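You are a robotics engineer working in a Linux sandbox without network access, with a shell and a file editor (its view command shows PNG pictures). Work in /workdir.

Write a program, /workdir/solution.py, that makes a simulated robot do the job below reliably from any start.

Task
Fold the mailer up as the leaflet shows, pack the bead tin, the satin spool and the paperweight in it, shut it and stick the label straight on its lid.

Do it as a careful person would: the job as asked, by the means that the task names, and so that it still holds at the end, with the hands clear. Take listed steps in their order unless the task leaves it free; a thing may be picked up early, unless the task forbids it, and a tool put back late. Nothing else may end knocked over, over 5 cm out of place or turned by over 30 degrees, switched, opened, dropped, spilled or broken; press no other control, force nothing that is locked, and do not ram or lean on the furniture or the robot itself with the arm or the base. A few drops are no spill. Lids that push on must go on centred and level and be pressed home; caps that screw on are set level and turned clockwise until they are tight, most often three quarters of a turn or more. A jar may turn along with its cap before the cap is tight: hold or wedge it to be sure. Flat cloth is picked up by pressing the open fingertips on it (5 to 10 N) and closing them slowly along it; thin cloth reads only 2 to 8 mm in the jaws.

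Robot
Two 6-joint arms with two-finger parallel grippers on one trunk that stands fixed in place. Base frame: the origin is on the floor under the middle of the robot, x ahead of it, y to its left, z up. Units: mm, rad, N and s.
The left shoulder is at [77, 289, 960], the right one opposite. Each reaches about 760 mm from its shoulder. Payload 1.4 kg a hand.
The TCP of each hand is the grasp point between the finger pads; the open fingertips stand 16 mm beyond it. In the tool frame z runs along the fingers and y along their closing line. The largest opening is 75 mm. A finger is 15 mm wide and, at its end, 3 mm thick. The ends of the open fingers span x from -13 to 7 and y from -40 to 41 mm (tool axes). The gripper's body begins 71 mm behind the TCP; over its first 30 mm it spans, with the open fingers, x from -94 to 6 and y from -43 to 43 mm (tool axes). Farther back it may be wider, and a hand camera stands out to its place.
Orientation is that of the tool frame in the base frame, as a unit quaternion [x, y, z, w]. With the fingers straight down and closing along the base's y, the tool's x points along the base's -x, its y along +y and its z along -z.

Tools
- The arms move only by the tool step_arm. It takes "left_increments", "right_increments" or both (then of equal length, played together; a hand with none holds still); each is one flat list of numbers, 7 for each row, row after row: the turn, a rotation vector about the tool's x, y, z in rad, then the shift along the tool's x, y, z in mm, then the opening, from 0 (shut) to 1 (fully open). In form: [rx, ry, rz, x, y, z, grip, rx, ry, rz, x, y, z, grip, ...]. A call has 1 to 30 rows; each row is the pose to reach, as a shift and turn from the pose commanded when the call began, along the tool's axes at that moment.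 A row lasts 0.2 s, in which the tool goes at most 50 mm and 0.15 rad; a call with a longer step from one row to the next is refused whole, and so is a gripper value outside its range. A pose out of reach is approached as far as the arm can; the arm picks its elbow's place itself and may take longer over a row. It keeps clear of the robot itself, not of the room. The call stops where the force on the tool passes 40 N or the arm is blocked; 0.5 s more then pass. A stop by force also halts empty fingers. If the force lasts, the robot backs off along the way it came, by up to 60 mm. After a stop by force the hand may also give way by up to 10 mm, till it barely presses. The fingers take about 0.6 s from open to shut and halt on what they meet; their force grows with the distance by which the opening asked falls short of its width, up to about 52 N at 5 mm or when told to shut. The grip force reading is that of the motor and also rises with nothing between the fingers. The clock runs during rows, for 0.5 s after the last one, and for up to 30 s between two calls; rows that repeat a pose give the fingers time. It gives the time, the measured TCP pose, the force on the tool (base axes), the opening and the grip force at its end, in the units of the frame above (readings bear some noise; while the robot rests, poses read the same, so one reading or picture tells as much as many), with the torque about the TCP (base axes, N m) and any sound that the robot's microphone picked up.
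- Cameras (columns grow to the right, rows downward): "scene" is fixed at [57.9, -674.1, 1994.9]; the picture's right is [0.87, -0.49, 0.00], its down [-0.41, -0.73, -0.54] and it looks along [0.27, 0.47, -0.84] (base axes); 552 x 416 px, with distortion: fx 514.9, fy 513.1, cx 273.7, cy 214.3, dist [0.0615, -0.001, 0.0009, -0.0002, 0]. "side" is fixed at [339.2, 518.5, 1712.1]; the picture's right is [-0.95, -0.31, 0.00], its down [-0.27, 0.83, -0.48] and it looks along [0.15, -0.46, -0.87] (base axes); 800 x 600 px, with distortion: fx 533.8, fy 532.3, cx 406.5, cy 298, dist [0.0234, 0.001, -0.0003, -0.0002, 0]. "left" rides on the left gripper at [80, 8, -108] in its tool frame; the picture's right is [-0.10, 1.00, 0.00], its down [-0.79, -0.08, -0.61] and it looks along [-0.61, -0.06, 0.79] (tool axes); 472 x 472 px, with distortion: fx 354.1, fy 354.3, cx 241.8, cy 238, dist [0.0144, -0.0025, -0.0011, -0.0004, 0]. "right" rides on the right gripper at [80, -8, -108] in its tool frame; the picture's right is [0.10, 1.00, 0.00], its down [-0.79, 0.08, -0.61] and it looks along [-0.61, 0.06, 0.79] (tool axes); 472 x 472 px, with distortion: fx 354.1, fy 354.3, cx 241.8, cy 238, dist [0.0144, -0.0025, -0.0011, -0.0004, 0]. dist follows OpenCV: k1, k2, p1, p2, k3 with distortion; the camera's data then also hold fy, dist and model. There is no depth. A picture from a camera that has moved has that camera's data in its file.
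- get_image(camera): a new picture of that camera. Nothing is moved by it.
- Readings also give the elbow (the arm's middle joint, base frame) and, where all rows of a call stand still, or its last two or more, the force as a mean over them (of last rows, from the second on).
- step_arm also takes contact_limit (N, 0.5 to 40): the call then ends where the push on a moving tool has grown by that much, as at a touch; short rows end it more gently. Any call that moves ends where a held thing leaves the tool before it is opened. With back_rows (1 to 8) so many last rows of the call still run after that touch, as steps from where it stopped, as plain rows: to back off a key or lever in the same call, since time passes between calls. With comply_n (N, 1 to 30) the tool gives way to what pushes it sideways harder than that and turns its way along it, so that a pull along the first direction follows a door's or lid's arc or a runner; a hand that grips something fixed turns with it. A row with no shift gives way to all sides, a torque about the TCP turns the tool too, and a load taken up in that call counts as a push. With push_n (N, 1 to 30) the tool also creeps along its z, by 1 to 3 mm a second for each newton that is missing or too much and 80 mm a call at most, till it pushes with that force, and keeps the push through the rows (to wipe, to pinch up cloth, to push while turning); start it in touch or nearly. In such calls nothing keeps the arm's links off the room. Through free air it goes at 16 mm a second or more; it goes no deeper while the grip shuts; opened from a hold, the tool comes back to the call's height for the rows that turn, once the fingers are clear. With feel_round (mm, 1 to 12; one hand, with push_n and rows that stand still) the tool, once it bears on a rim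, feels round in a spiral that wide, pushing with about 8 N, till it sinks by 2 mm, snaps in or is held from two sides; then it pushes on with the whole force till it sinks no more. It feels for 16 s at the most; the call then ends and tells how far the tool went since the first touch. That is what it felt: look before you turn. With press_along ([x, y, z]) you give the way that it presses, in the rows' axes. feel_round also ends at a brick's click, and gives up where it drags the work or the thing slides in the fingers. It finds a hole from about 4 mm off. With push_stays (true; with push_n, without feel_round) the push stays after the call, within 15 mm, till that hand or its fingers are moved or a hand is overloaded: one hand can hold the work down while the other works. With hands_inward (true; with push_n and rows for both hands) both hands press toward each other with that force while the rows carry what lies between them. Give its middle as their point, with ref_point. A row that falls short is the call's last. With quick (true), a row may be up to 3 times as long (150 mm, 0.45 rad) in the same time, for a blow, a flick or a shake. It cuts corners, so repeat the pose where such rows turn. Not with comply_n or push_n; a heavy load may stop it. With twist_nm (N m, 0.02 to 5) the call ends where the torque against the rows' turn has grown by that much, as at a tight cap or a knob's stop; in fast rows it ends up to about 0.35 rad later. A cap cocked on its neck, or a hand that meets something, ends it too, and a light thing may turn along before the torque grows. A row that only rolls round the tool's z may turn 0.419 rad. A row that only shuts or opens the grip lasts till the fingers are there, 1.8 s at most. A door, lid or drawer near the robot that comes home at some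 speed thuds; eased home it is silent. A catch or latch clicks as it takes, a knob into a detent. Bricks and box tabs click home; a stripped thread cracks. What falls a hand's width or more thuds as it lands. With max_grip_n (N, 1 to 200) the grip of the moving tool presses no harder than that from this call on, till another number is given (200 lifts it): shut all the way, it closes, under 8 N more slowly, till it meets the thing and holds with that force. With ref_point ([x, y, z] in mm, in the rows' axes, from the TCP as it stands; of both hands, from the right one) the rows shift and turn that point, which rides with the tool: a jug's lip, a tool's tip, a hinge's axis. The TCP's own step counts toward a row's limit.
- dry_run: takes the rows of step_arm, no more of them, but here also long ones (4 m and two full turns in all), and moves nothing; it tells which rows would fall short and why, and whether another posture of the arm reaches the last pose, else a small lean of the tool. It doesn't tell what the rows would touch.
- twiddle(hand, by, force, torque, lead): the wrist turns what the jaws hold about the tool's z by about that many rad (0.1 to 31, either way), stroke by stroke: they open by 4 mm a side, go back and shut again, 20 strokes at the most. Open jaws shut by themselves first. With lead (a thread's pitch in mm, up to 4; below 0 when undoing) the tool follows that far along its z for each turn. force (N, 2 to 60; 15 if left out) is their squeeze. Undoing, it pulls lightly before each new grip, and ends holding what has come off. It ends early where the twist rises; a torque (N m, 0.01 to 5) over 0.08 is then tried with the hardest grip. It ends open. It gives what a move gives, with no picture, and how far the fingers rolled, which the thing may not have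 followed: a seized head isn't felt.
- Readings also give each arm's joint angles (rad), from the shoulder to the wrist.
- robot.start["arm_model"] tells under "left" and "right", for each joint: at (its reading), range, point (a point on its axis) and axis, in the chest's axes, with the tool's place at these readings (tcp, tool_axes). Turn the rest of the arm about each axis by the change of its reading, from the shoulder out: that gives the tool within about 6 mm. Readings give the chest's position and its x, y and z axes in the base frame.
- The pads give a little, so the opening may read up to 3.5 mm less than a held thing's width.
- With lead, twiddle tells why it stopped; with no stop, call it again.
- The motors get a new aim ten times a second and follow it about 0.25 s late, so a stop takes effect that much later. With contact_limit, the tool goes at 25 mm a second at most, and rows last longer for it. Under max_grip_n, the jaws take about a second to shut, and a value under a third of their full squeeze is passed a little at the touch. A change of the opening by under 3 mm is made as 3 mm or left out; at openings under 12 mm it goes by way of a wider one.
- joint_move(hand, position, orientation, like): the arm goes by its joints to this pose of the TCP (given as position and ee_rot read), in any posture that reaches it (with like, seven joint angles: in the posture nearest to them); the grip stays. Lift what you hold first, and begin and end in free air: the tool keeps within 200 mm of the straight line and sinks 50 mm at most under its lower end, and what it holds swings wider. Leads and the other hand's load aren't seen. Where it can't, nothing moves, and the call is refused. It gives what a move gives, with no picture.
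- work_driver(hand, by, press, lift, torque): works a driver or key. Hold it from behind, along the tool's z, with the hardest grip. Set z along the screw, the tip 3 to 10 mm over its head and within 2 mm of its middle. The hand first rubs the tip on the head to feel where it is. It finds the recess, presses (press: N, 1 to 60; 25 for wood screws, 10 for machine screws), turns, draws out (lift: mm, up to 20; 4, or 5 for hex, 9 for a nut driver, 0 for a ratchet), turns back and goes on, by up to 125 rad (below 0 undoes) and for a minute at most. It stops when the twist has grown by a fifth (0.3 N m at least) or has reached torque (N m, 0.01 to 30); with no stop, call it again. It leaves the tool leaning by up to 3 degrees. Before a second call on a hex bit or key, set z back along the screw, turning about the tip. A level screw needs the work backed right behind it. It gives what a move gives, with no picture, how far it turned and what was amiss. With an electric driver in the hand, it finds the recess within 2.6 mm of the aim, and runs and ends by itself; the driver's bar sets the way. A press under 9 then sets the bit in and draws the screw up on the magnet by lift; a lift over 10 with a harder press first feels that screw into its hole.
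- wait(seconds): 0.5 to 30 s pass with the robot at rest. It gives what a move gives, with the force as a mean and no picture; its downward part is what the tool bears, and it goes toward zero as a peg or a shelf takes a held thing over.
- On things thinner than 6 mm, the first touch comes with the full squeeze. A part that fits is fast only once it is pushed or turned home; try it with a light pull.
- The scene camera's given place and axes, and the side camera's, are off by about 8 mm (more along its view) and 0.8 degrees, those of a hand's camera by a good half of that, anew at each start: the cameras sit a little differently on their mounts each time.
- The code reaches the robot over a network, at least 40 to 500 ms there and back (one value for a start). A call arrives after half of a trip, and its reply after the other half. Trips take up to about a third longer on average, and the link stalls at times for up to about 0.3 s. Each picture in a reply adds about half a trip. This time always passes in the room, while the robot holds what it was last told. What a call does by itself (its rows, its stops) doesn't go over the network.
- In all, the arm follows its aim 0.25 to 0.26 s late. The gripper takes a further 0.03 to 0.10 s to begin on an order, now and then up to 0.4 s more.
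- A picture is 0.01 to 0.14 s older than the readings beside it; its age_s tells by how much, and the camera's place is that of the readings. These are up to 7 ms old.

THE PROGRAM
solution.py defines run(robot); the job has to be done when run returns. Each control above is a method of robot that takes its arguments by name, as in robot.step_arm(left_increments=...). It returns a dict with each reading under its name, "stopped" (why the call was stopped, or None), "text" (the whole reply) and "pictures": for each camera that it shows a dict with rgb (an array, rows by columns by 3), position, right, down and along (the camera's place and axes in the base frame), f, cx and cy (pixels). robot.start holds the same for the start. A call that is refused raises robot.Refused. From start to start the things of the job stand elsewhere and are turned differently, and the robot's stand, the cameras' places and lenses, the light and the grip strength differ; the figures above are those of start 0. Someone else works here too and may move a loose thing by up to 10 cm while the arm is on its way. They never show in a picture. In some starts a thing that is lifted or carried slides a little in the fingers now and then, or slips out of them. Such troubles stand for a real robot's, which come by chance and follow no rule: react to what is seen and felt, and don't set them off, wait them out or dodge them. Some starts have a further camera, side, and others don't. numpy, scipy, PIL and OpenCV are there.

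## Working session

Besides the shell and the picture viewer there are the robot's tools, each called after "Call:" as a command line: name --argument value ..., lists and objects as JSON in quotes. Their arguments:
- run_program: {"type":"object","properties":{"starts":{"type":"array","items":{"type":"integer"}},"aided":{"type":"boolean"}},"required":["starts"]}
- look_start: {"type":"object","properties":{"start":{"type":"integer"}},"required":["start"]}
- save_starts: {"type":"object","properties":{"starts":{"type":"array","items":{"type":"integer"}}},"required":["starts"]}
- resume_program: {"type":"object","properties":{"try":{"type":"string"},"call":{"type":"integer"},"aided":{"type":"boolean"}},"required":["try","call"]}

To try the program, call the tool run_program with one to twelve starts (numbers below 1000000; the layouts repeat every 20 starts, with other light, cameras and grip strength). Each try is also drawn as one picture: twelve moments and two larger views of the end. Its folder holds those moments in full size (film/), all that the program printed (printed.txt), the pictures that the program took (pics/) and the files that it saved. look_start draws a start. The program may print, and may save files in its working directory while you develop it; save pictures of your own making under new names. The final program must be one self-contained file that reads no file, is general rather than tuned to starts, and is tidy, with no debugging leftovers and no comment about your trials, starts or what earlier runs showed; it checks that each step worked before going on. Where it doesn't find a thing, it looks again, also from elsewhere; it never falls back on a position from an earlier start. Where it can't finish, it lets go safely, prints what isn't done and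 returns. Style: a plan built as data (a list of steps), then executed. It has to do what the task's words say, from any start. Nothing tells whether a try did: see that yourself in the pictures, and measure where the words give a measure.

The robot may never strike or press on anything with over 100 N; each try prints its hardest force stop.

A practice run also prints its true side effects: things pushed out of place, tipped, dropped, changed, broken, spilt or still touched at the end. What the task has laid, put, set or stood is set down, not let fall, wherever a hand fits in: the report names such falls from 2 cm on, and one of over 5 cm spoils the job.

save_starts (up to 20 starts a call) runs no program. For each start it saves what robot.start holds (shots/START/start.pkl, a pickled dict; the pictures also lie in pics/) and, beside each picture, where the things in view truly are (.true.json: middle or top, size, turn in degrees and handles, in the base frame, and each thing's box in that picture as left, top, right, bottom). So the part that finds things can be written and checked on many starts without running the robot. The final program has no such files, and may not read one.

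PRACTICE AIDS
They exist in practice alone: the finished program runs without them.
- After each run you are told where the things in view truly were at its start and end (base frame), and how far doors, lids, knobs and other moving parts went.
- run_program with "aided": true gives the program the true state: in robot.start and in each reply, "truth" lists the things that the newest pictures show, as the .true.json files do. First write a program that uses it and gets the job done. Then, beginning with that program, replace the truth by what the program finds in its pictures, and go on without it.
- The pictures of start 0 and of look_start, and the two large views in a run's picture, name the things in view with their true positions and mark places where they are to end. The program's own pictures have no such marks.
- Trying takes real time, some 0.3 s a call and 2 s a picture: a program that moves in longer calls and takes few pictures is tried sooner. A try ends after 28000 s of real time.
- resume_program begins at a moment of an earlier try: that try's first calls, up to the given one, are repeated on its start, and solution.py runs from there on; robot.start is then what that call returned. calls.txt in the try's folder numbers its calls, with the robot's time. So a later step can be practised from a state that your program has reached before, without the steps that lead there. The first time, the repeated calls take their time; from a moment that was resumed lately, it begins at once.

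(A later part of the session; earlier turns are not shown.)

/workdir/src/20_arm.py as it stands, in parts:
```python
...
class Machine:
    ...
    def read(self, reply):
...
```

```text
truly, at the end (base frame, mm): mailer middle [425.0, 73.0, 741.0], turned -90.0 degrees; mailer inside top [429.0, 73.0, 743.0], turned -90.0 degrees; paperweight middle [412.0, 116.0, 752.0], turned -2.0 degrees; label middle [430.0, 529.0, 815.0], turned -120.0 degrees; mailer tuck flap middle [367.0, 73.0, 855.0], turned to 59.0 degrees (shut 90.0, open 0.0); mailer left lid wing middle [421.0, 148.0, 817.0], turned to 95.0 degrees (shut 90.0, open 0.0); mailer right lid wing middle [422.0, -4.0, 816.0], turned to 89.0 degrees (shut 90.0, open 0.0); mailer left wall top middle [425.0, 158.0, 805.0], turned to 89.4 degrees (shut 90.0, open 0.0); mailer right wall top middle [425.0, -12.0, 805.0], turned to 88.5 degrees (shut 90.0, open 0.0); mailer left outer wall middle [425.0, 162.0, 773.0], turned to 89.6 degrees (shut 90.0, open 0.0); mailer lid middle [435.0, 73.0, 835.0], turned to 53.0 degrees (shut 90.0, open 0.0); mailer right outer wall middle [425.0, -15.0, 773.0], turned to 89.6 degrees (shut 90.0, open 0.0); mailer front wall middle [371.0, 73.0, 773.0], turned to 90.8 degrees (shut 90.0, open 0.0); order picking board middle [463.0, -103.0, 744.0], turned -91.0 degrees; mailer back wall middle [478.0, 73.0, 773.0], turned to 91.2 degrees (shut 90.0, open 0.0); label feeder middle [463.0, 510.0, 777.0], turned -120.0 degrees
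truly, parts that move: mailer front wall turns from 90 (shut) to 0 (open) degrees: 0 at the start, 0 to 149.9 on the way, 90.8 at the end; mailer left front ear turns from 90 (shut) to 0 (open) degrees: -0 at the start, -35.5 to 154.7 on the way, 89.5 at the end; mailer right front ear turns from 90 (shut) to 0 (open) degrees: -0 at the start, -33.9 to 151.2 on the way, 89.5 at the end; mailer left outer wall turns from 90 (shut) to 0 (open) degrees: -0 at the start, -0.8 to 90.4 on the way, 89.6 at the end; mailer left wall top turns from 90 (shut) to 0 (open) degrees: 0 at the start, -0.7 to 99.5 on the way, 89.4 at the end; mailer right outer wall turns from 90 (shut) to 0 (open) degrees: -0 at the start, -4.8 to 90.4 on the way, 89.6 at the end; mailer back wall turns from 90 (shut) to 0 (open) degrees: -0 at the start, -0 to 149.3 on the way, 91.2 at the end; mailer left inner wall turns from 90 (shut) to 0 (open) degrees: 0 at the start, 0 to 110.5 on the way, 89.9 at the end
start the left back ear: the hands have no room for it
start the left back ear: the hands have no room for it
start the left back ear: the card does not give way
swing the lid down: the hands cannot slide the mailer
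swing the lid down: the hands cannot slide the mailer
swing the lid down: the hands cannot slide the mailer
press the lid home: the hands cannot slide the mailer
press the lid home: the hands cannot slide the mailer
STOP could not swing the lid down

start 50: the program ran to its end; ended at 2200 s after 889 calls; force stops 0; side effects: none; picture: runs/093_start50/film.png
truly, at the start (base frame, mm): mailer middle [388.0, 91.0, 741.0], turned -54.0 degrees; bead tin middle [371.0, -299.0, 758.0], turned -82.0 degrees; mailer inside top [391.0, 93.0, 743.0], turned -54.0 degrees; satin spool middle [283.0, -302.0, 758.0], turned -82.0 degrees; paperweight middle [458.0, -281.0, 758.0], turned -76.0 degrees; label middle [335.0, 354.0, 815.0], turned -77.0 degrees; mailer left front ear middle [256.0, 130.0, 741.0], turned to -0.0 degrees (shut 90.0, open 0.0); mailer front wall middle [319.0, 41.0, 741.0], turned to 0.0 degrees (shut 90.0, open 0.0); order picking board middle [371.0, -294.0, 744.0], turned -82.0 degrees; mailer left outer wall middle [318.0, 188.0, 741.0], turned to -0.0 degrees (shut 90.0, open 0.0); mailer left wall top middle [298.0, 217.0, 741.0], turned to 0.0 degrees (shut 90.0, open 0.0); mailer left inner wall middle [278.0, 245.0, 741.0], turned to 0.0 degrees (shut 90.0, open 0.0); mailer right front ear middle [383.0, -47.0, 741.0], turned to -0.0 degrees (shut 90.0, open 0.0); mailer left back ear middle [393.0, 228.0, 741.0], turned to 0.0 degrees (shut 90.0, open 0.0); mailer back wall middle [458.0, 140.0, 741.0], turned to -0.0 degrees (shut 90.0, open 0.0); mailer right outer wall middle [458.0, -7.0, 741.0], turned to -0.0 degrees (shut 90.0, open 0.0)
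truly, at the end (base frame, mm): mailer middle [361.0, 126.0, 741.0], turned -120.0 degrees; bead tin middle [405.0, 144.0, 770.0], turned -87.0 degrees; mailer inside top [364.0, 124.0, 743.0], turned -120.0 degrees; satin spool middle [367.0, 82.0, 752.0], turned -84.0 degrees; paperweight middle [384.0, 153.0, 752.0], turned -29.0 degrees; label middle [335.0, 354.0, 815.0], turned -77.0 degrees; mailer tuck flap middle [345.0, 135.0, 901.0], turned to 61.0 degrees (shut 90.0, open 0.0); mailer right lid wing middle [333.0, 56.0, 842.0], turned to 95.7 degrees (shut 90.0, open 0.0); mailer left lid wing middle [408.0, 185.0, 842.0], turned to 95.5 degrees (shut 90.0, open 0.0); label feeder middle [372.0, 362.0, 777.0], turned -77.0 degrees; mailer left wall top middle [404.0, 200.0, 805.0], turned to 89.9 degrees (shut 90.0, open 0.0); mailer right wall top middle [317.0, 53.0, 805.0], turned to 88.5 degrees (shut 90.0, open 0.0); mailer lid middle [389.0, 110.0, 852.0], turned to 25.4 degrees (shut 90.0, open 0.0); mailer left front ear middle [378.0, 215.0, 772.0], turned to 89.5 degrees (shut 90.0, open 0.0); mailer front wall middle [314.0, 154.0, 773.0], turned to 89.4 degrees (shut 90.0, open 0.0); mailer left outer wall middle [406.0, 203.0, 773.0], turned to 89.6 degrees (shut 90.0, open 0.0)
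truly, parts that move: mailer left front ear turns from 90 (shut) to 0 (open) degrees: -0 at the start, -29.7 to 154.4 on the way, 89.5 at the end; mailer front wall turns from 90 (shut) to 0 (open) degrees: 0 at the start, 0 to 148.8 on the way, 89.4 at the end; mailer left outer wall turns from 90 (shut) to 0 (open) degrees: -0 at the start, -0.2 to 90.4 on the way, 89.6 at the end; mailer left wall top turns from 90 (shut) to 0 (open) degrees: 0 at the start, -0.7 to 99.5 on the way, 89.9 at the end; mailer left inner wall turns from 90 (shut) to 0 (open) degrees: 0 at the start, -0.3 to 103.2 on the way, 89.4 at the end; mailer right front ear turns from 90 (shut) to 0 (open) degrees: -0 at the start, -28.7 to 149.6 on the way, 89.5 at the end; mailer left back ear turns from 90 (shut) to 0 (open) degrees: 0 at the start, -28.9 to 152.1 on the way, 89.5 at the end; mailer back wall turns from 90 (shut) to 0 (open) degrees: -0 at the start, -0 to 152.7 on the way, 89.4 at the end
start the left back ear: the hands have no room for it
fold the tuck flap: the hands cannot slide the mailer
swing the lid down: the hands cannot slide the mailer
swing the lid down: the hands cannot slide the mailer
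swing the lid down: the hands cannot slide the mailer
swing the lid down: the hands cannot slide the mailer
STOP could not swing the lid down

start 55: the program ran to its end; ended at 2526 s after 890 calls; force stops 1, the hardest at 40 N; side effects: none; picture: runs/093_start55/film.png
truly, at the start (base frame, mm): mailer middle [443.0, -50.0, 741.0], turned -108.0 degrees; bead tin middle [427.0, -348.0, 758.0], turned -90.0 degrees; mailer inside top [446.0, -51.0, 743.0], turned -108.0 degrees; satin spool middle [339.0, -340.0, 758.0], turned -90.0 degrees; paperweight middle [515.0, -343.0, 758.0], turned -84.0 degrees; label middle [435.0, 321.0, 815.0], turned -85.0 degrees; mailer front wall middle [362.0, -23.0, 741.0], turned to 0.0 degrees (shut 90.0, open 0.0); mailer left front ear middle [397.0, 80.0, 741.0], turned to -0.0 degrees (shut 90.0, open 0.0); mailer right inner wall middle [384.0, -229.0, 741.0], turned to 0.0 degrees (shut 90.0, open 0.0); mailer right front ear middle [329.0, -127.0, 741.0], turned to -0.0 degrees (shut 90.0, open 0.0); mailer right wall top middle [394.0, -197.0, 741.0], turned to 0.0 degrees (shut 90.0, open 0.0); mailer right outer wall middle [405.0, -164.0, 741.0], turned to -0.0 degrees (shut 90.0, open 0.0); order picking board middle [427.0, -343.0, 744.0], turned -90.0 degrees; mailer left outer wall middle [480.0, 64.0, 741.0], turned to -0.0 degrees (shut 90.0, open 0.0); mailer left wall top middle [491.0, 97.0, 741.0], turned to 0.0 degrees (shut 90.0, open 0.0); mailer left inner wall middle [502.0, 130.0, 741.0], turned to 0.0 degrees (shut 90.0, open 0.0)
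truly, at the end (base frame, mm): label middle [401.0, 68.0, 804.0], turned -115.0 degrees; mailer right wall top middle [367.0, -9.0, 805.0], turned to 88.4 degrees (shut 90.0, open 0.0); mailer right outer wall middle [366.0, -12.0, 773.0], turned to 89.6 degrees (shut 90.0, open 0.0); mailer right lid wing middle [372.0, 0.0, 779.0], turned to 93.5 degrees (shut 90.0, open 0.0); mailer right inner wall middle [369.0, -5.0, 774.0], turned to 90.9 degrees (shut 90.0, open 0.0); mailer left wall top middle [439.0, 146.0, 805.0], turned to 89.6 degrees (shut 90.0, open 0.0); mailer left front ear middle [411.0, 159.0, 772.0], turned to 89.5 degrees (shut 90.0, open 0.0); mailer lid middle [403.0, 69.0, 802.0], turned to 91.3 degrees (shut 90.0, open 0.0); label feeder middle [473.0, 325.0, 777.0], turned -85.0 degrees; mailer front wall middle [354.0, 92.0, 773.0], turned to 89.2 degrees (shut 90.0, open 0.0); mailer tuck flap middle [357.0, 90.0, 772.0], turned to 88.2 degrees (shut 90.0, open 0.0); mailer left lid wing middle [436.0, 137.0, 779.0], turned to 93.5 degrees (shut 90.0, open 0.0); mailer left outer wall middle [441.0, 149.0, 773.0], turned to 89.6 degrees (shut 90.0, open 0.0); mailer left inner wall middle [438.0, 142.0, 774.0], turned to 89.8 degrees (shut 90.0, open 0.0); mailer back wall middle [452.0, 46.0, 773.0], turned to 91.2 degrees (shut 90.0, open 0.0); order picking board middle [427.0, -343.0, 744.0], turned -90.0 degrees
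truly, parts that move: mailer front wall turns from 90 (shut) to 0 (open) degrees: 0 at the start, 0 to 148.7 on the way, 89.2 at the end; mailer left front ear turns from 90 (shut) to 0 (open) degrees: -0 at the start, -30.9 to 154.4 on the way, 89.5 at the end; mailer right inner wall turns from 90 (shut) to 0 (open) degrees: 0 at the start, -0.4 to 111.5 on the way, 90.9 at the end; mailer right front ear turns from 90 (shut) to 0 (open) degrees: -0 at the start, -28.6 to 152.9 on the way, 89.5 at the end; mailer right wall top turns from 90 (shut) to 0 (open) degrees: 0 at the start, -0.3 to 99.3 on the way, 88.4 at the end; mailer right outer wall turns from 90 (shut) to 0 (open) degrees: -0 at the start, -3.1 to 90.4 on the way, 89.6 at the end; mailer left outer wall turns from 90 (shut) to 0 (open) degrees: -0 at the start, -0.1 to 90.4 on the way, 89.6 at the end; mailer left wall top turns from 90 (shut) to 0 (open) degrees: 0 at the start, -0.5 to 99.4 on the way, 89.6 at the end
start the back wall: the arm stopped short: stopped in row 13 (left hand): the force on the tool passed its limit at 40 N (the readings are from after the stop); the commanded pose is now the measured one
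END 33 tries 2523.7

start 59: the program ran to its end; ended at 1168 s after 417 calls; force stops 0; side effects: none; picture: runs/093_start59/film.png
truly, at the start (base frame, mm): mailer middle [303.0, 193.0, 741.0], turned -57.0 degrees; bead tin middle [375.0, -124.0, 758.0], turned -83.0 degrees; mailer inside top [307.0, 195.0, 743.0], turned -57.0 degrees; satin spool middle [287.0, -126.0, 758.0], turned -83.0 degrees; paperweight middle [462.0, -109.0, 758.0], turned -77.0 degrees; label middle [299.0, 531.0, 815.0], turned -95.0 degrees; mailer left back ear middle [314.0, 330.0, 741.0], turned to 0.0 degrees (shut 90.0, open 0.0); mailer right front ear middle [293.0, 56.0, 741.0], turned to -0.0 degrees (shut 90.0, open 0.0); mailer left outer wall middle [238.0, 293.0, 741.0], turned to -0.0 degrees (shut 90.0, open 0.0); mailer left lid wing middle [390.0, 369.0, 741.0], turned to 0.0 degrees (shut 90.0, open 0.0); mailer left wall top middle [219.0, 322.0, 741.0], turned to 0.0 degrees (shut 90.0, open 0.0); mailer back wall middle [375.0, 240.0, 741.0], turned to -0.0 degrees (shut 90.0, open 0.0); mailer left inner wall middle [200.0, 351.0, 741.0], turned to 0.0 degrees (shut 90.0, open 0.0); mailer right wall top middle [388.0, 63.0, 741.0], turned to 0.0 degrees (shut 90.0, open 0.0); mailer right inner wall middle [407.0, 34.0, 741.0], turned to 0.0 degrees (shut 90.0, open 0.0); mailer right outer wall middle [369.0, 92.0, 741.0], turned to -0.0 degrees (shut 90.0, open 0.0)
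truly, at the end (base frame, mm): mailer middle [402.0, 206.0, 741.0], turned -69.0 degrees; bead tin middle [375.0, -124.0, 758.0], turned -83.0 degrees; mailer inside top [406.0, 207.0, 743.0], turned -69.0 degrees; satin spool middle [287.0, -126.0, 758.0], turned -83.0 degrees; paperweight middle [462.0, -109.0, 758.0], turned -77.0 degrees; label middle [299.0, 531.0, 815.0], turned -95.0 degrees; mailer left lid wing middle [448.0, 330.0, 852.0], turned to -0.9 degrees (shut 90.0, open 0.0); mailer left front ear middle [310.0, 287.0, 772.0], turned to -5.9 degrees (shut 90.0, open 0.0); mailer tuck flap middle [504.0, 245.0, 929.0], turned to 0.2 degrees (shut 90.0, open 0.0); mailer left inner wall middle [335.0, 383.0, 742.0], turned to 0.2 degrees (shut 90.0, open 0.0); mailer left wall top middle [347.0, 351.0, 742.0], turned to 0.2 degrees (shut 90.0, open 0.0); label feeder middle [337.0, 528.0, 777.0], turned -95.0 degrees; mailer left outer wall middle [360.0, 318.0, 742.0], turned to 0.2 degrees (shut 90.0, open 0.0); mailer left back ear middle [429.0, 331.0, 768.0], turned to -17.6 degrees (shut 90.0, open 0.0); mailer lid middle [483.0, 237.0, 852.0], turned to -0.2 degrees (shut 90.0, open 0.0); mailer front wall middle [351.0, 186.0, 773.0], turned to 88.1 degrees (shut 90.0, open 0.0)
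truly, parts that move: mailer left back ear turns from 90 (shut) to 0 (open) degrees: 0 at the start, -21.1 to 50.2 on the way, -17.6 at the end; mailer right front ear turns from 90 (shut) to 0 (open) degrees: -0 at the start, -28.8 to -0 on the way, -13.5 at the end; mailer left outer wall turns from 90 (shut) to 0 (open) degrees: -0 at the start, -7.6 to 0.8 on the way, 0.2 at the end; mailer left lid wing turns from 90 (shut) to 0 (open) degrees: 0 at the start, -2.7 to 0 on the way, -0.9 at the end; mailer left wall top turns from 90 (shut) to 0 (open) degrees: 0 at the start, -0.4 to 3 on the way, 0.2 at the end; mailer back wall turns from 90 (shut) to 0 (open) degrees: -0 at the start, -0 to 152.7 on the way, 73.7 at the end; mailer left inner wall turns from 90 (shut) to 0 (open) degrees: 0 at the start, 0 to 2.7 on the way, 0.2 at the end; mailer right wall top turns from 90 (shut) to 0 (open) degrees: 0 at the start, -0.5 to 0.9 on the way, 0 at the end
start the left back ear: the hands have no room for it
start the left back ear: the hands have no room for it
start the left back ear: the hands have no room for it
start the left back ear: the hands have no room for it
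start the left back ear: the hands have no room for it
STOP could not start the left back ear
```

```bash
cd /workdir; cat lg.sh; cat sum.sh; W=260 ./lg.sh runs/093_start34 'start the left back ear' 60
```

```text
#!/bin/bash
# lg.sh rundir pattern [lines] : the log of one step
cd /workdir; d=$(ls -d runs/$1* | head -1); awk -v p="$2" '/^##/{on=($0~p)} on' $d/log.txt | grep -vE "call [0-9]+ \[.stops so far[^]]*\] None" | sed -E "s/np.float64//g; s/([0-9]\.[0-9])[0-9]{4,}/\1/g; s/,74[0-9] (-?[0-9]+) t0/ \1/; s/ op0.0//; s/\[ +/[/g; s/  +/ /g" | grep -vE "${X:-^ (look|lag|slide)}" | cut -c1-${W:-190} | head -${3:-40}
#!/bin/bash
# sum.sh run : one line a step
cd /workdir; for d in $(ls -d runs/$1* 2>/dev/null || echo $1); do echo "== $d"; python3 - $d <<'P'
import sys,re
out=[];cur=None
for l in open(sys.argv[1]+'/log.txt'):
    l=l.rstrip()
    if l.startswith('##'):
        cur=[re.sub(r' call ','@',l[3:]).replace('the ','').replace('fold in ','').replace(' 0@','@'),[], '']; out.append(cur); prev=globals().get('st',{})
    elif cur is None: continue
    elif l.startswith('  option'): cur[1].append('c'+l.split()[-1].split('.')[0])
    elif l.startswith(' shift'): cur[1].append(l.split()[-2][:2].upper())
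    elif 'heard' in l: cur[1].append('<'+l.split('heard:')[1].split("'")[0].strip()[:30]+'>')
    elif l.startswith(('!!','STOP','   travel','END','Traceback','  seen')) or 'Error' in l: cur[1].append(re.sub(r' +',' ',l.strip()).replace('seen ','')[:110])
    elif l.startswith('  state'):
        st=dict((k,int(v.rstrip('?'))) for k,v in (w.split('=') for w in l.split()[1:]))
        cur[2]=' '.join(f'{k}={st.get(k,0)}' for k in {**prev,**st} if abs(st.get(k,0)-prev.get(k,0))>2)
print('; '.join(f"{a} {' '.join(b)} > {c}" for a,b,c in out[int(__import__('os').environ.get('F',1)):]))
P
donels: cannot access 'runs/runs/093_start34*': No such file or directory
awk: fatal: cannot open file `/log.txt' for reading: No such file or directory
```

```bash
cd /workdir; W=260 ./lg.sh 093_start34 'start the left back ear' 40; for s in 41 43 48 55 38; do echo == $s;  W=200 ./lg.sh 093_start$s 'start the left back ear' 100 | grep -E '^##|push|option|state'; done
```

```text
## start the left back ear 0 call 311
 pin right [-15. -160. 3.8] 60.0 [0.7 -0.7 -0.3] [-0.2 0.2 -1. ] twist 0.79 (25, 'right back ear')
 push left back ear 88 [(1040.4), inf] 1041.1 ('left back ear', (0, 0), (12.1)) False
 option [370.8 94.8] -26 1041.2
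 pin right [-15. -160. 3.8] 60.0 [-0.7 0.7 0.3] [-0.2 0.2 -1. ] twist 0.74 (34, 'board')
 push left back ear 88 [(141.1), inf] 141.5 ('left back ear', (0, 0), (12.9)) False
 option [390. 120.] 20 141.6
 pin right [15. -130. 3.8] 60.0 [-0. 1. 0.3] [-0. 0.3 -1. ] twist 0.65 (23, 'right lid wing')
 push left back ear 88 [(992.0), inf] 992.4 ('left back ear', (0, 0), (12.8)) False
 option [365. 110.] 10 992.5
 pin right [15. -130. 3.8] 60.0 [0.2 0.9 0.3] [0.1 0.2 -1. ] twist 0.66 (28, 'right front ear')
 push left back ear 88 [(1019.4), inf] 1019.8 ('left back ear', (0, 0), (13.1)) False
 option [390. 130.] 28 1019.8
 best_key 0.0 left [-54. -0. 42.1] [0. 1. 0. 1. -0. 0. 0. 0. -1.]
 shift [390. 120.] 20 slide 0
 state fw=88 bw=79 Lfe=-7 Lbe=-24 Rfe=-19 Rbe=87
 best_key 0.0 left [-55.2 -0. 42.1] [0. 1. 0. 1. -0. 0. 0. 0. -1.]
 shift [390. 120.] 20 drag 0
338 pinched l at[-55.5 -0.5 41.4] err[-0.9 0.3 -0.5] felt[-0.1 0. 0.1] op2.5 | M389,108 9 fw=87.9 bw=80.0 lid=-0.1
339 dragged l at[-44.1 -6.7 42. ] err[-0.2 0. 0.1] felt[-0.2 -0.1 0.2] op2.5 | M399,114 20 
 state fw=88 bw=80 Lfe=-7 Lbe=-24 Rfe=-20 Rbe=86
 pin right [-15. -160. 3.8] 60.0 [-0.7 0.7 0.3] [-0.2 0.2 -1. ] twist 0.71 (34, 'board')
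 push left back ear 88 [(137.3), inf] 137.6 ('left back ear', (0, 0), (13.0)) False
!! start the left back ear the hands have no room for it
 state fw=90 bw=80 Lfe=-7 Lbe=-24 Rfe=-20 Rbe=86
## start the left back ear 1 call 353
 pin right [15. -130. 3.8] 60.0 [-0. 1. 0.3] [-0. 0.3 -1. ] twist 0.64 (25, 'right lid wing')
 push left back ear 88 [(134.9), inf] 135.2 ('left back ear', (0, 0), (13.0)) False
 option [391.3 119. ] 20 135.3
 pin right [15. -130. 3.8] 60.0 [-0. 1. 0.3] [-0. 0.3 -1. ] twist 0.65 (25, 'right lid wing')
 push left back ear 88 [(992.7), inf] 993.1 ('left back ear', (0, 0), (13.0)) False
 option [365. 110.] 10 993.1
 pin right [15. -130. 3.8] 60.0 [0.2 0.9 0.3] [0.1 0.2 -1. ] twist 0.64 (29, 'right front ear')
 push left back ear 88 [(1018.8), inf] 1019.2 ('left back ear', (0, 0), (13.2)) False
 option [390. 130.] 28 1019.2
!! start the left back ear the hands have no room for it
 state fw=90 bw=80 Lfe=-7 Lbe=-24 Rfe=-20 Rbe=86
## start the left back ear 2 call 358
 pin right [15. -130. 3.8] 60.0 [-0. 1. 0.3] [-0. 0.3 -1. ] twist 0.64 (25, 'right lid wing')
 push left back ear 88 [(133.1), inf] 133.5 ('left back ear', (0, 0), (13.0)) False
== 41
## start the left back ear 0 call 523
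 push left back ear 88 [(997.8), inf] 998.3 ('left back ear', (0, 0), (12.5)) False
 option [364.9 103.9] -22 998.4
 push left back ear 88 [(54.7), inf] 55.2 ('left back ear', (0, 0), (12.4)) ('left', ((-12.4), 'feeder'), 'slant', [2, 2, 2, 2, 1])
 option [370. 110.] 20 55.3
 push left back ear 88 [(14.2), inf] 14.6 ('left back ear', (0, 0), (13.0)) ('left', ((0.7), 'left lid wing'), 'slant', [29, 2, 20, 14, 2])
 option [385. 110.] 10 14.6
 push left back ear 88 [(46.8), inf] 47.3 ('left back ear', (0, 0), (12.6)) ('left', ((-9.0), 'feeder'), 'slant', [2, 2, 2, 2, 1])
 option [390. 120.] 28 47.4
 state fw=90 bw=78 Lfe=-17 Lbe=-7 Rfe=-21 Rbe=86
 push left back ear 88 [(8.9), inf] 9.3 ('left back ear', (0, 0), (13.0)) ('left', ((5.0), 'table'), 'slant', [29, 2, 1, 1, 2])
 state fw=89 bw=79 Lfe=-17 Lbe=45 Rfe=-21 Rbe=86
== 43
## start the left back ear 0 call 293
 push left back ear 88 [(1025.3), inf] 1026.2 ('left back ear', (0, 0), (11.4)) False
 option [362.7 93.9] -27 1026.3
 push left back ear 88 [(36.1), inf] 36.6 ('left back ear', (0, 0), (12.6)) ('left', ((-4.4), 'left lid wing'), 'slant', [20, 30, 2, 1, 2, 9])
 option [400. 90.] 20 36.7
 push left back ear 88 [(18.5), inf] 19.1 ('left back ear', (0, 0), (12.6)) ('left', ((-2.1), 'feeder'), 'slant', [19, 26, 2, 1, 2, 1])
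 option [385. 80.] 10 19.1
 push left back ear 88 [(994.4), inf] 994.9 ('left back ear', (0, 0), (12.7)) False
 option [400. 100.] 28 995.0
 state fw=87 bw=77 Lfe=-3 Lbe=-28 Rfe=-13 Rbe=86
 state fw=85 bw=78 Lfe=-4 Lbe=-27 Rfe=-14 Rbe=87
 push left back ear 88 [(21.6), inf] 22.0 ('left back ear', (0, 0), (12.9)) ('left', ((-1.9), 'feeder'), 'slant', [20, 31, 2, 1, 2, 7])
 state fw=85 bw=84 Lfe=-4 Lbe=45 Rfe=-14 Rbe=86
== 48
## start the left back ear 0 call 330
 push left back ear 88 [(199.1), inf] 200.9 ('left back ear', (0, 0), (9.9)) False
 option [373.4 166. ] -24 200.9
 push left back ear 88 [(980.5), inf] 981.2 ('left back ear', (0, 0), (12.2)) False
 option [410. 140.] 20 981.2
 push left back ear 88 [(9.1), inf] 9.7 ('left back ear', (0, 0), (12.2)) ('left', ((6.6), 'table'), 'slant', [20, 2, 2, 1, 1, 2])
 option [385. 160.] 10 9.8
 state fw=85 bw=84 Lfe=-3 Lbe=-30 Rfe=-12 Rbe=88
 state fw=84 bw=84 Lfe=-3 Lbe=-29 Rfe=-13 Rbe=88
 push left back ear 88 [(8.9), inf] 9.5 ('left back ear', (0, 0), (12.3)) ('left', ((6.6), 'table'), 'slant', [19, 2, 2, 1, 1, 2])
 state fw=84 bw=85 Lfe=-3 Lbe=45 Rfe=-12 Rbe=88
== 55
## start the left back ear 0 call 293
 push left back ear 88 [inf, inf] inf () False
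 option [372.2 34.5] -29 inf
 push left back ear 88 [(994.9), inf] 996.0 ('left back ear', (0, 0), (11.2)) False
 option [400. 40.] 20 996.1
 push left back ear 88 [(11.8), inf] 13.4 ('left back ear', (0, 0), (10.2)) ('left', ((5.0), 'table'), 'slant', [14, 26, 1, 1, 2, 12])
 option [385. 20.] 10 13.5
 push left back ear 88 [(100.6), inf] 101.6 ('left back ear', (0, 0), (11.4)) False
 option [400. 70.] 28 101.7
 state fw=87 bw=81 Lfe=-4 Lbe=-20 Rfe=-13 Rbe=86
 state fw=86 bw=81 Lfe=-4 Lbe=-20 Rfe=-13 Rbe=86
 push left back ear 88 [(11.4), inf] 11.8 ('left back ear', (0, 0), (12.9)) ('left', ((5.3), 'table'), 'slant', [11, 24, 2, 1, 2, 0])
 state fw=86 bw=85 Lfe=-4 Lbe=44 Rfe=-13 Rbe=86
== 38
## start the left back ear 0 call 288
 push left back ear 88 [inf, inf] inf () False
 option [377. 39.4] -30 inf
 push left back ear 88 [(986.1), inf] 986.7 ('left back ear', (0, 0), (12.5)) False
 option [400. 40.] 20 986.7
 push left back ear 88 [(11.2), inf] 11.6 ('left back ear', (0, 0), (13.2)) ('left', ((5.7), 'table'), 'slant', [14, 28, 2, 1, 2, 13])
 option [385. 40.] 10 11.6
 push left back ear 88 [(100.5), inf] 100.7 ('left back ear', (0, 0), (13.5)) False
 option [400. 100.] 28 100.8
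 state fw=88 bw=82 Lfe=-12 Lbe=-21 Rfe=-18 Rbe=85
 push left back ear 88 [(10.1), inf] 10.5 ('left back ear', (0, 0), (12.9)) ('left', ((5.7), 'table'), 'slant', [10, 29, 2, 1, 2, 0])
 state fw=88 bw=82 Lfe=-12 Lbe=44 Rfe=-17 Rbe=84
```

```bash
cd /workdir; cat dev/grid.py; cat src/32_model.py
```

```text
# grid.py 'expr' 'angles' xs ys yaws : cost of a way at places
import sys,pickle,os,glob
os.makedirs('/tmp/grid',exist_ok=True); src=''.join(open(f).read() for f in sorted(glob.glob('/workdir/src/[0-8]*.py')))+open('/workdir/dev/help.py').read()
os.chdir('/tmp/grid'); exec(compile(src,'lib.py','exec'))
LOGS=[]
def LOG(*a): LOGS.append(a)
j=Job.__new__(Job); load_state(j,pickle.load(open(glob.glob('/workdir/runs/087_start26/ck_5.pkl')[0],'rb'))); j.tries=Counter()
j.things={}; j.edge=flat(100,0,0); j.angles=dict.fromkeys(PANELS,0.0); names={nm(n):n for n in PANELS}
for w in sys.argv[2].split(): k,v=w.split('='); j.angles[names[k]]=float(v)
def detail(cost,arm,keys,*things):
    B=j.box.inv()
    for k in keys:
        P=B*k.pose; rows,jr=j.key_rows(arm,[k]); c,r=arm_balls(arm,rows); out=[]
        for t in things:
            d=Slab(panel_poses(j.box,{**j.angles,**(k.angles or {})})[t],PANELS[t][3],0,CARD).distance(c)[0]-r; out.append((round(d.min()),int(d.argmin())))
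        print([round(v) for v in (k.angles or {}).values()],P.p.round(),'z',P.R[:,2].round(1),'x',P.R[:,0].round(1),'at',k.press.at.round(),round(jr[0],2),out)
    return cost
xs,ys,yaws=[eval(a) for a in sys.argv[3:6]]
print(sys.argv[1],'| columns: x',xs,'by yaw',yaws)
for y in ys:
    row=[]
    for x in xs:
        cs=[]
        for yaw in yaws:
            j.box=flat(x,y,yaw); LOGS.clear()
            for a in j.arms: a.aim=a.posture([j.rest_pose(a)])[0][0]
            c=eval(sys.argv[1]); c=c[0] if isinstance(c,tuple) else c
            cs.append('%3.0f'%min(c,99))
            if os.environ.get('V'): print(*LOGS[-int(os.environ['V']):],sep='\n')
        row.append(' '.join(cs))
    print('%4d'%y,' | '.join(row),flush=True)


def panel_table():
    """Each panel, parents first: (parent, the middle of its crease, the bearing it lies out along, its outline)."""
    def both(*half):
        return [*half, *[(x, -y) for x, y in half[::-1]]]

    panels = {"floor": (None, (0, 0), 0, both((-HALF_X, HALF_Y), (HALF_X, HALF_Y))),
              "front wall": ("floor", (-HALF_X, 0), 180, both((-117.4, 86), (-HALF_X, 86))),
              "back wall": ("floor", (HALF_X, 0), 0, both((HALF_X, 86), (117, 86))),
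              "lid": ("back wall", (117, 0), 0, both((117, 77.5), (221.5, 77.5))),
              "tuck": ("lid", (221.5, 0), 0, both((221.5, 72.7), (265, 72.5), (278.5, 58)))}
    ear = [(56.5, EAR_Y), (115, EAR_Y), (114, 108.6), (99.1, 135.1), (57, 135.1)]
    wing = [(118, WING_Y), (122.2, 92), (129.4, 103), (138.7, 113), (162.8, 131), (196.1, 131), (215.5, WING_Y)]
    for side, s in (("left", 1), ("right", -1)):
        for name, parent, (x, y), outline in (
                ("front ear", "front wall", (-85.5, EAR_Y), [(-x, y) for x, y in ear]),
                ("back ear", "back wall", (85.5, EAR_Y), ear),
                ("outer wall", "floor", (0, HALF_Y), [(-55.8, HALF_Y), (-55.8, 151.3), (55.8, 151.3), (55.8, HALF_Y)]),
                ("wall top", side + " outer wall", (0, 151.3), [(-53, 151.3), (-52, 158), (52, 158), (53, 151.3)]),
                ("inner wall", side + " wall top", (0, 158), [(-51.6, 158), (-48.6, 219.4), (48.6, 219.4), (51.6, 158)]),
                ("lid wing", "lid", (170, WING_Y), wing)):
            panels[f"{side} {name}"] = (parent, (x, s * y), s * 90, [(x, s * y) for x, y in outline])
    return panels


PANELS = panel_table()
HINGES = list(PANELS)[1:]
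CORNERS = {name: np.c_[outline, np.full(len(outline), CARD / 2)] for name, (*_, outline) in PANELS.items()}
# Each crease's frame in the flat blank: x runs out along the panel, y along the crease.
CREASES = {name: flat(*middle, bearing, CARD / 2) for name, (_, middle, bearing, _) in PANELS.items()}
SIDES = {"left": 1, "right": -1}
LID_PANELS = ["lid", "tuck", "front wall", "left lid wing", "right lid wing"]
COVER = [(117, 76), (265, 73), (278.5, 58), (278.5, -58), (265, -73), (117, -76)]     # the lid with its flap unfolded


def strength(name):
    """The moment at which a crease yields, in N mm."""
    outline = CREASES[name].inv()(CORNERS[name])
    return 1.3 * np.ptp(outline[outline[:, 0] < 3, 1])


def rest_after(peak):
    """Card springs back: where a crease rests after it has been folded this far."""
    return 0.575 * (peak - 10)


def peak_for(rest):
    return 10 + rest / 0.575


def panel_poses(box, angles):
    """For each panel, the pose that takes the flat blank's points to where that panel has them. The floor's own angle is
    that by which the lid's weight has tipped it."""
    poses = {"floor": box * hinge(HALF_X * X, Y, angles["floor"])}
    for name in HINGES:
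        poses[name] = poses[PANELS[name][0]] * hinge(CREASES[name].p, -CREASES[name].R[:, 1], angles[name])
    return poses


# ---------------------------------------------------------------- keeping clear

class Slab:
    """A convex outline with a thickness, as something to keep clear of."""

    def __init__(self, pose, outline, low, high):
        corners = np.array(outline, float)
        normals = unit((np.roll(corners, -1, axis=0) - corners) @ np.array([[0, -1.0], [1, 0]]))
        self.normals = normals * np.sign(((corners - corners.mean(axis=0)) * normals).sum(axis=1))[:, None]
        self.pose, self.offsets, self.low, self.high = pose, (corners * self.normals).sum(axis=1), low, high

    def distance(self, points):
        p = self.pose.R.T @ points.reshape(-1, 3).T - (self.pose.p @ self.pose.R)[:, None]
        across, up = (self.normals @ p[:2] - self.offsets[:, None]).max(axis=0), np.maximum(self.low - p[2], p[2] - self.high)
        return (np.sqrt(np.maximum(across, 0) ** 2 + np.maximum(up, 0) ** 2) + np.minimum(np.maximum(across, up), 0)).reshape(points.shape[:-1])


def block(pose, half_x, half_y, height):
    return Slab(pose, [(half_x, half_y), (half_x, -half_y), (-half_x, -half_y), (-half_x, half_y)], -50, height)


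PLINTH = block(flat(-22, 0, 0), 200, 430, 128)      # the robot's own stand
TRUNK = block(flat(-60, 0, 0), 200, 400, 330)


HANDS = np.array([hand(yaw, lean, towards * 360 / count) for yaw in np.arange(-135, 136, 22.5)
                  for lean, count in ((0, 1), (17, 8), (34, 12), (50, 16), (66, 16)) for towards in range(count)])


STOOP = turn(Y, -18)                # leans a hand so that its body is over its fingertips


@cache
def hand_balls(side):
    """Balls that fill a shut hand, from its fingertips: x, y, z, radius, and the share of the opening they move by."""
    balls = [(x, s * r, z, r, s / 2) for z, r, n in ((-13, 3.3, 3), (-23, 4.7, 3), (-35, 6.5, 3), (-49, 9, 3), (-63, 12, 3))
             for x in np.linspace(0.75 * z - 6 + r, 6 - r, n) for s in (-1, 1)]
    balls += [(x, s * 32, -85, 11, s / 8) for x in (-83, -55, -28, -1) for s in (-1, 0, 1)]
    balls += [(-44, 0, z, 30, 0) for z in (-120, -150)] + [(88, side * 8, -131, 21, 0), (55, side * 5, -118, 14, 0), (20, 0, -110, 16, 0)]
    return np.array(balls)


FINGER_BALLS = 30                                   # how many of them belong to the fingers
COARSE = np.r_[0, 1, 4, 5, 12, 13, 16, 17, 24:62]   # those that matter to the other arm


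def arm_balls(arm, rows, sent=False):
    """Centres (row, ball, 3) and radii of the balls that fill a hand and its arm: as they are, or as commanded."""
    q = np.array([row[0] for row in rows])
    tip, R, joints, axes = arm.true_chain(q)
    if sent:
        tip, R, joints, axes = arm.chain(q + arm.give(q, np.array([row[2] for row in rows])))
        tip = tip + R @ TIP
    balls, openings = hand_balls(arm.side), OPENING * np.array([row[1] for row in rows])
    local = balls[:, :3] + openings[:, None, None] * balls[:, 4:] * Y
    wrist = tip - R @ vec(44, 0, 182)
    links = [tip - R @ vec(0, 0, 5 if arm.load else 100), wrist, joints[:, 4], joints[:, 4] + 0.8 * (joints[:, 4] - wrist), (wrist + joints[:, 3]) / 2]
    links += [joints[:, a] + t * (joints[:, a - 1] - joints[:, a]) for a in (3, 2) for t in (0, 0.2, 0.4, 0.6, 0.8)]
    centres = np.concatenate([tip[:, None] + local @ R.swapaxes(1, 2), np.stack(links, axis=1)], axis=1)
    return centres, np.r_[balls[:, 3], arm.load, 32, 32, 42, 34, np.full(10, 40.0)]


def gap(mine, theirs):
    """For each row of one set of balls, the least gap to any row of another. Balls that add nothing are left out."""
    (centres, radii), (others, sizes) = [(c[:, COARSE], r[COARSE]) for c, r in (mine, theirs)]
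    others = np.c_[others.reshape(-1, 3), np.tile(sizes, len(others))]
    others = others[np.unique((others / 9).round(), axis=0, return_index=True)[1]]
    gaps = (cdist(centres.reshape(-1, 3), others[:, :3]) - others[:, 3]).min(axis=1)
    return (gaps.reshape(centres.shape[:2]) - radii).min(axis=1)


def finger_edges(opening, side):
    """Points along the edges of one finger, from the middle between the fingertips, and the edges' directions."""
    s = np.r_[np.arange(0, 30, 0.75), np.arange(30, 68, 2)]
    edges = np.array([np.c_[x, side * (opening / 2 + y), -s] for x in (6 + 0 * s, -6 - 0.75 * s) for y in (0 * s, 2.7 + 0.28 * s)])
    return np.stack([edges, unit(np.gradient(edges, axis=1))]).reshape(2, -1, 3)
```

```bash
cd /workdir; export OMP_NUM_THREADS=1 OPENBLAS_NUM_THREADS=1; A='fw=88 bw=80 Lfe=-7 Lbe=-24 Rfe=-19 Rbe=87'; (time python3 dev/grid.py 'j.fold_ear("left back ear",88)' "$A" '(360,375,390)' '(-10,0,10,20,30)' '(40,120,200)' > /tmp/g1 2>&1 &) ; time python3 dev/grid.py 'j.fold_ear("left back ear",88)' "$A" '(345,375,405)' '(-10,0,10,20,30)' '(80,160,240)' > /tmp/g2 2>&1; sleep 3; cat /tmp/g1 /tmp/g2; python3 - <<'E'
import re
s=open('/workdir/dev/help.py').read()
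L=eval(re.search(r'LAYOUTS = (.*)',s)[1])
for i,(f,b) in enumerate(L): print(i,f,b)
E
grep -h 'survey edge' runs/093*/log.txt
```

```text
j.fold_ear("left back ear",88) | columns: x (360, 375, 390) by yaw (40, 120, 200)
 -10  21  99  18 |  15  99  14 |  14  99  14
   0  20  99  18 |  16  99  14 |  14  99  14
  10  33  99  18 |  16  99  14 |  14  99  14
  20  33  99  18 |  16  99  14 |  14  99  14
  30  32  99  18 |  15  99  14 |  14  99  14
j.fold_ear("left back ear",88) | columns: x (345, 375, 405) by yaw (80, 160, 240)
 -10  99  99  14 |  99  99  14 |  99  97  97
   0  99  99  14 |  99  99  14 |  99  99  98
  10  99  99  14 |  99  99  14 |  99  99  50
  20  99  99  14 |  99  99  14 |  99  99  50
  30  99  99  14 |  99  99  14 |  99  99  99
0 [473, 375, -3] [479, -275, -8]
1 [316, 414, -6] [378, -198, 14]
2 [380, 499, 4] [388, -188, 157]
3 [433, 442, -23] [382, -226, 15]
4 [407, 473, -7] [390, -173, 14]
5 [422, 376, -17] [450, -258, 9]
6 [467, 346, -11] [420, -302, 3]
7 [371, 490, 2] [297, -200, -4]
8 [314, 480, -26] [359, -187, -12]
9 [464, 511, -30] [463, -103, 0]
10 [373, 363, 13] [370, -294, 8]
11 [374, 392, -7] [361, -253, 2]
12 [413, 430, 10] [455, -244, 155]
13 [498, 459, -29] [474, -177, 18]
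14 [408, 413, -17] [398, -209, 16]
15 [474, 324, 5] [427, -343, 0]
16 [389, 331, 23] [328, -302, 4]
17 [381, 425, 34] [303, -222, -16]
18 [432, 378, -24] [430, -289, 3]
19 [338, 528, -5] [374, -119, 7]
 survey edge [156.  22. 740.] 0 foot [644. 122. 740.] -12 board [ 362.7 -255.3  740. ] 3
 survey edge [188.  78. 740.] 0 foot [672.  90. 740.] 12 board [ 386.7 -202.   740. ] 14
 survey edge [232.  74. 740.] 0 foot [752.  70. 740.] -8 board [ 420.  -279.3  740. ] 5
 survey edge [148.  54. 740.] 0 foot [668.  66. 740.] 8 board [ 386.7 -195.3  740. ] 13
 survey edge [196.  70. 740.] 0 foot [692. 106. 740.] -4 board [ 382.7 -244.7  740. ] 16
 survey edge [172. 130. 740.] 0 foot [676. 222. 740.] -12 board [ 374.7 -170.   740. ] 13
 survey edge [240.   6. 740.] 0 foot [748.  94. 740.] 12 board [ 421.3 -299.3  740. ] 3
 survey edge [220. 190. 740.] 0 foot [664. 174. 740.] -12 board [ 361.3 -156.7  740. ] -13
 survey edge [232. 182. 740.] 0 foot [708. 154. 740.] -2 board [456.  -95.3 740. ] -3
 survey edge [180.  50. 740.] 0 foot [672.  86. 740.] -10 board [ 362.7 -294.   740. ] 9
 survey edge [232. -26. 740.] 0 foot [708. -58. 740.] 4 board [ 404. -298.  740.] 1
 survey edge [140. 242. 740.] 0 foot [628. 278. 740.] -12 board [ 366.7 -104.7  740. ] 5
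real	2m32.627s
user	2m4.936s
sys	0m14.438s

real	2m36.299s
user	2m7.583s
sys	0m16.466s
```

```bash
cd /workdir; export OMP_NUM_THREADS=1 OPENBLAS_NUM_THREADS=1; A='fw=88 bw=80 Lfe=-7 Lbe=-24 Rfe=-19 Rbe=87'; (python3 dev/grid.py 'j.fold_ear("left back ear",88)' "$A" '(360,380,400)' '(60,130)' '(-10,0,10,20,30,40,50)' > /tmp/g1 2>&1 &) ; (python3 dev/grid.py 'j.fold_ear("left back ear",88)' "$A" '(360,380,400)' '(170,210)' '(-10,0,10,20,30,40,50)' > /tmp/g2 2>&1 &) ; for s in 38 50; do F=24 ./sum.sh 093_start$s; done;  W=230 ./lg.sh 093_start38 'fold the (left|right) wing|swing' 50
```

```text
== runs/093_start38
fold tuck flap@721 c17 DR > tuck=68; fold left wing@760 c1 > Llidwg=93; fold right wing@785 c2 > Rlidwg=94; swing lid down@810 c0 DR > tuck=72 lid=23; swing lid down 1@853 c2 DR !! swing the lid down the hands cannot slide the mailer > ; swing lid down 2@860 c3 DR !! swing the lid down the hands cannot slide the mailer > ; swing lid down 3@865 c3 DR !! swing the lid down the hands cannot slide the mailer > ; swing lid down 4@870 c4 DR !! swing the lid down the hands cannot slide the mailer STOP could not swing the lid down > 
== runs/093_start50
pack satin spool@674 c19 > ; pack bead tin@697 c12 > ; fold tuck flap@719 c16 DR > tuck=71; fold left wing@762 c2 > lid=0 Llidwg=95; fold right wing@787 c2 > lid=3 Rlidwg=95; swing lid down@813 c1 DR travel right 3 tuck 5 > lid=27 tuck=59; fold tuck flap 1@864 c17 DR !! fold the tuck flap the hands cannot slide the mailer > ; swing lid down 1@869 c4 DR !! swing the lid down the hands cannot slide the mailer > ; swing lid down 2@874 c4 DR !! swing the lid down the hands cannot slide the mailer > ; swing lid down 3@879 c3 DR !! swing the lid down the hands cannot slide the mailer > ; swing lid down 4@884 c3 DR !! swing the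 lid down the hands cannot slide the mailer STOP could not swing the lid down > 
## fold the left wing 0 call 760
 pin right [-54.6 -12.5 43.6] 22 [0. -0.9 -0.5] [0. 0.5 -0.9] twist 0.0 (19, 'tuck')
 push left lid wing 171 [(4.0), (3.2), (3.3), (1.9), (2.9), (2.8)] 1.9 ('left lid wing', (24, 1), (15.6)) ('left', ((15.9), 'lid'), 'slant', [9, 2, 2, 1, 2, 2, 2, 1])
 option [360. 40.] 0 1.9
764 pin r at[-52.6 -12.4 44.6] err[2.1 0.1 1.1] felt[0. 0.4 -6.9] op2.6 | M364,34 1 
766 [-1, 1] l at[49. 113.9 102.5] err[-1.5 -0.3 -0.6] felt[0.2 -0.3 -0.3] op24.5 | M364,34 1 
770 [91, 2] l at[2.5 81.1 92.7] err[-2.9 -3.2 0.6] felt[-0.4 -0.9 0.5] op24.5 | M364,34 1 bw=91.1 lid=1.4 Llidwg=93.5
774 [171, -1] l at[39.5 39.6 93. ] err[7.4 2.2 2.7] felt[1. 0.3 0.2] op24.4 | M364,34 1 bw=88.7 lid=-3.4 Llidwg=172.0
776 off | M364,34 1 lid=-1.4 Llidwg=95.7
 state fw=89 bw=88 tuck=68 Lfe=90 Lbe=90 Low=90 Lwt=90 Liw=90 Llidwg=93 Rfe=90 Rbe=90 Row=90 Rwt=90 Riw=90
## fold the right wing 0 call 785
 pin left [-54.7 44.5 43.6] 22 [0. 0.9 -0.5] [0. -0.5 -0.9] twist 0.0 (-27, 'other arm')
 pin left [-54.7 12.5 43.6] 22 [0. 0.9 -0.5] [0. -0.5 -0.9] twist 0.0 (16, 'left lid wing')
 push right lid wing 171 [(2.5), (2.8), (975.0), (2.4), (2.3), (2.8)] 2.3 ('right lid wing', (24, -1), (15.4)) ('right', ((16.0), 'lid'), 'slant', [7, 2, 2, 1, 2, 2, 2, 1])
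 option [360. 40.] 0 2.4
789 pin l at[-53.2 12.9 43.6] err[1.5 0.4 0. ] felt[0. -0.3 -6.4] op2.6 | M365,35 1 
791 [-1, 1] r at[51.2 -114.8 103. ] err[0. -0.5 0.1] felt[0.1 -0.1 0.4] op24.2 | M365,34 1 
795 [91, 1] r at[5.1 -80.7 94.9] err[-0.9 2.3 1.7] felt[0. 1.7 0.4] op24.2 | M365,34 1 Rlidwg=94.3 lid=1.3
799 [171, -1] r at[42.5 -41. 94.3] err[9. -3.9 4.3] felt[1.4 0.6 0.3] op24.2 | M365,35 2 Rlidwg=172.0 lid=-4.7
801 off | M365,34 2 Rlidwg=95.7
 state fw=89 bw=88 tuck=68 Lfe=90 Lbe=90 Low=90 Lwt=90 Liw=90 Llidwg=93 Rfe=90 Rbe=90 Row=90 Rwt=90 Riw=90 Rlidwg=94
## swing the lid down 0 call 810
 shut [1. 1. 1. 1. 116. 116. 116. 116.]
 option [385. 100.] -25 0.6
 best_key 1.3 right [-54.8 5.5 43.6] [0. -0.9 -0.5 -1. 0. -0. 0. 0.5 -0.9]
 shift [385. 100.] -25 drag 1
815 pinched r at[-53.4 7.7 44.1] err[2.3 0.7 0.3] felt[0.3 0.7 -1. ] op2.6 | M366,34 1 lid=-1.2
816 dragged r at[-20.7 90.9 43.5] err[0. -1.4 -0.3] felt[0.4 0.5 -0.6] op2.6 | M389,96 -24 
 state fw=89 bw=88 tuck=68 Lfe=90 Lbe=90 Low=90 Lwt=90 Liw=90 Llidwg=94 Rfe=90 Rbe=90 Row=90 Rwt=90 Riw=90 Rlidwg=95
 shut [1. 1. 1. 1. 116. 116. 116. 116.]
827 [1, 70] l at[42.5 16.2 189.3] err[-0.6 1.2 -0.6] felt[0.4 -0. -0.6] op46.8 | M389,96 -24 tuckflap=72.0
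831 [22, 118] l at[14.5 15.3 139.7] err[-1. 3.3 -1.3] felt[-0.6 -0.5 -3. ] op38.9 | M389,96 -24 bw=91.2 lid=13.4 tuckflap=122.4
835 [65, 118] l at[-3.8 13.2 84.8] err[20.3 1.4 13.5] felt[-0.6 -0.5 -4.7] op52.5 | M389,96 -24 lid=46.1 tuckflap=129.2
838 [70, 105] l at[1.6 12.4 81.9] err[38.1 -4. 19.6] felt[-4.3 0.1 -6.5] op66.3 | M389,96 -24 lid=32.8 tuckflap=111.1
839 [70, 105] l at[2.9 12.6 79. ] err[42.3 -4.3 23.9] felt[-4.2 0.1 -7.6] op66.2 | M389,96 -24 lid=34.5 tuckflap=113.6
840 [70, 105] l at[4.6 12.2 74.5] err[46.4 -4.7 25.3] felt[-4.4 0.1 -7.8] op66.2 | M389,96 -24 lid=36.6 tuckflap=116.8
842 [78, 100] l at[5.5 12.1 72.6] err[54. -4.3 29.2] felt[-4. 0.5 -12.5] op71.9 | M388,96 -24 lid=32.4 tuckflap=113.3
843 [84, 95] l at[8.4 12.8 72.4] err[53.8 -3.5 36.5] felt[-2.9 0.1 -14.5] op71.9 | M388,96,743 -24 t1 lid=34.8
844 pressed l at[24.6 11. 65.6] err[70.5 -5.3 35.7] felt[-2. -0.1 -17.8] op71.9 | M391,95,757 -24 t16 bw=88.6 lid=55.4
845 off | M359,111 -24 bw=90.2 lid=16.0 tuckflap=86.0
 state fw=89 bw=89 lid=23 tuck=72 Lfe=90 Lbe=90 Low=90 Lwt=90 Liw=90 Llidwg=94 Rfe=90 Rbe=90 Row=90 Rwt=90 Riw=90 Rlidwg=95
## swing the lid down 1 call 853
 shut [3. 3. 3. 3. 116. 116. 116. 116.]
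 option [385. 100.] -25 2.9
 best_key 41.9 left [-54.6 44.5 43.6] [-0. -0.9 0.5 -1. 0. -0. 0. -0.5 -0.9]
 shift [385. 100.] -25 drag 42
!! swing the lid down the hands cannot slide the mailer
 state fw=89 bw=89 lid=22 tuck=72 Lfe=90 Lbe=90 Low=90 Lwt=90 Liw=90 Llidwg=94 Rfe=90 Rbe=90 Row=90 Rwt=90 Riw=90 Rlidwg=95
## swing the lid down 2 call 860
 shut [3. 3. 3. 3. 116. 116. 116. 116.]
```

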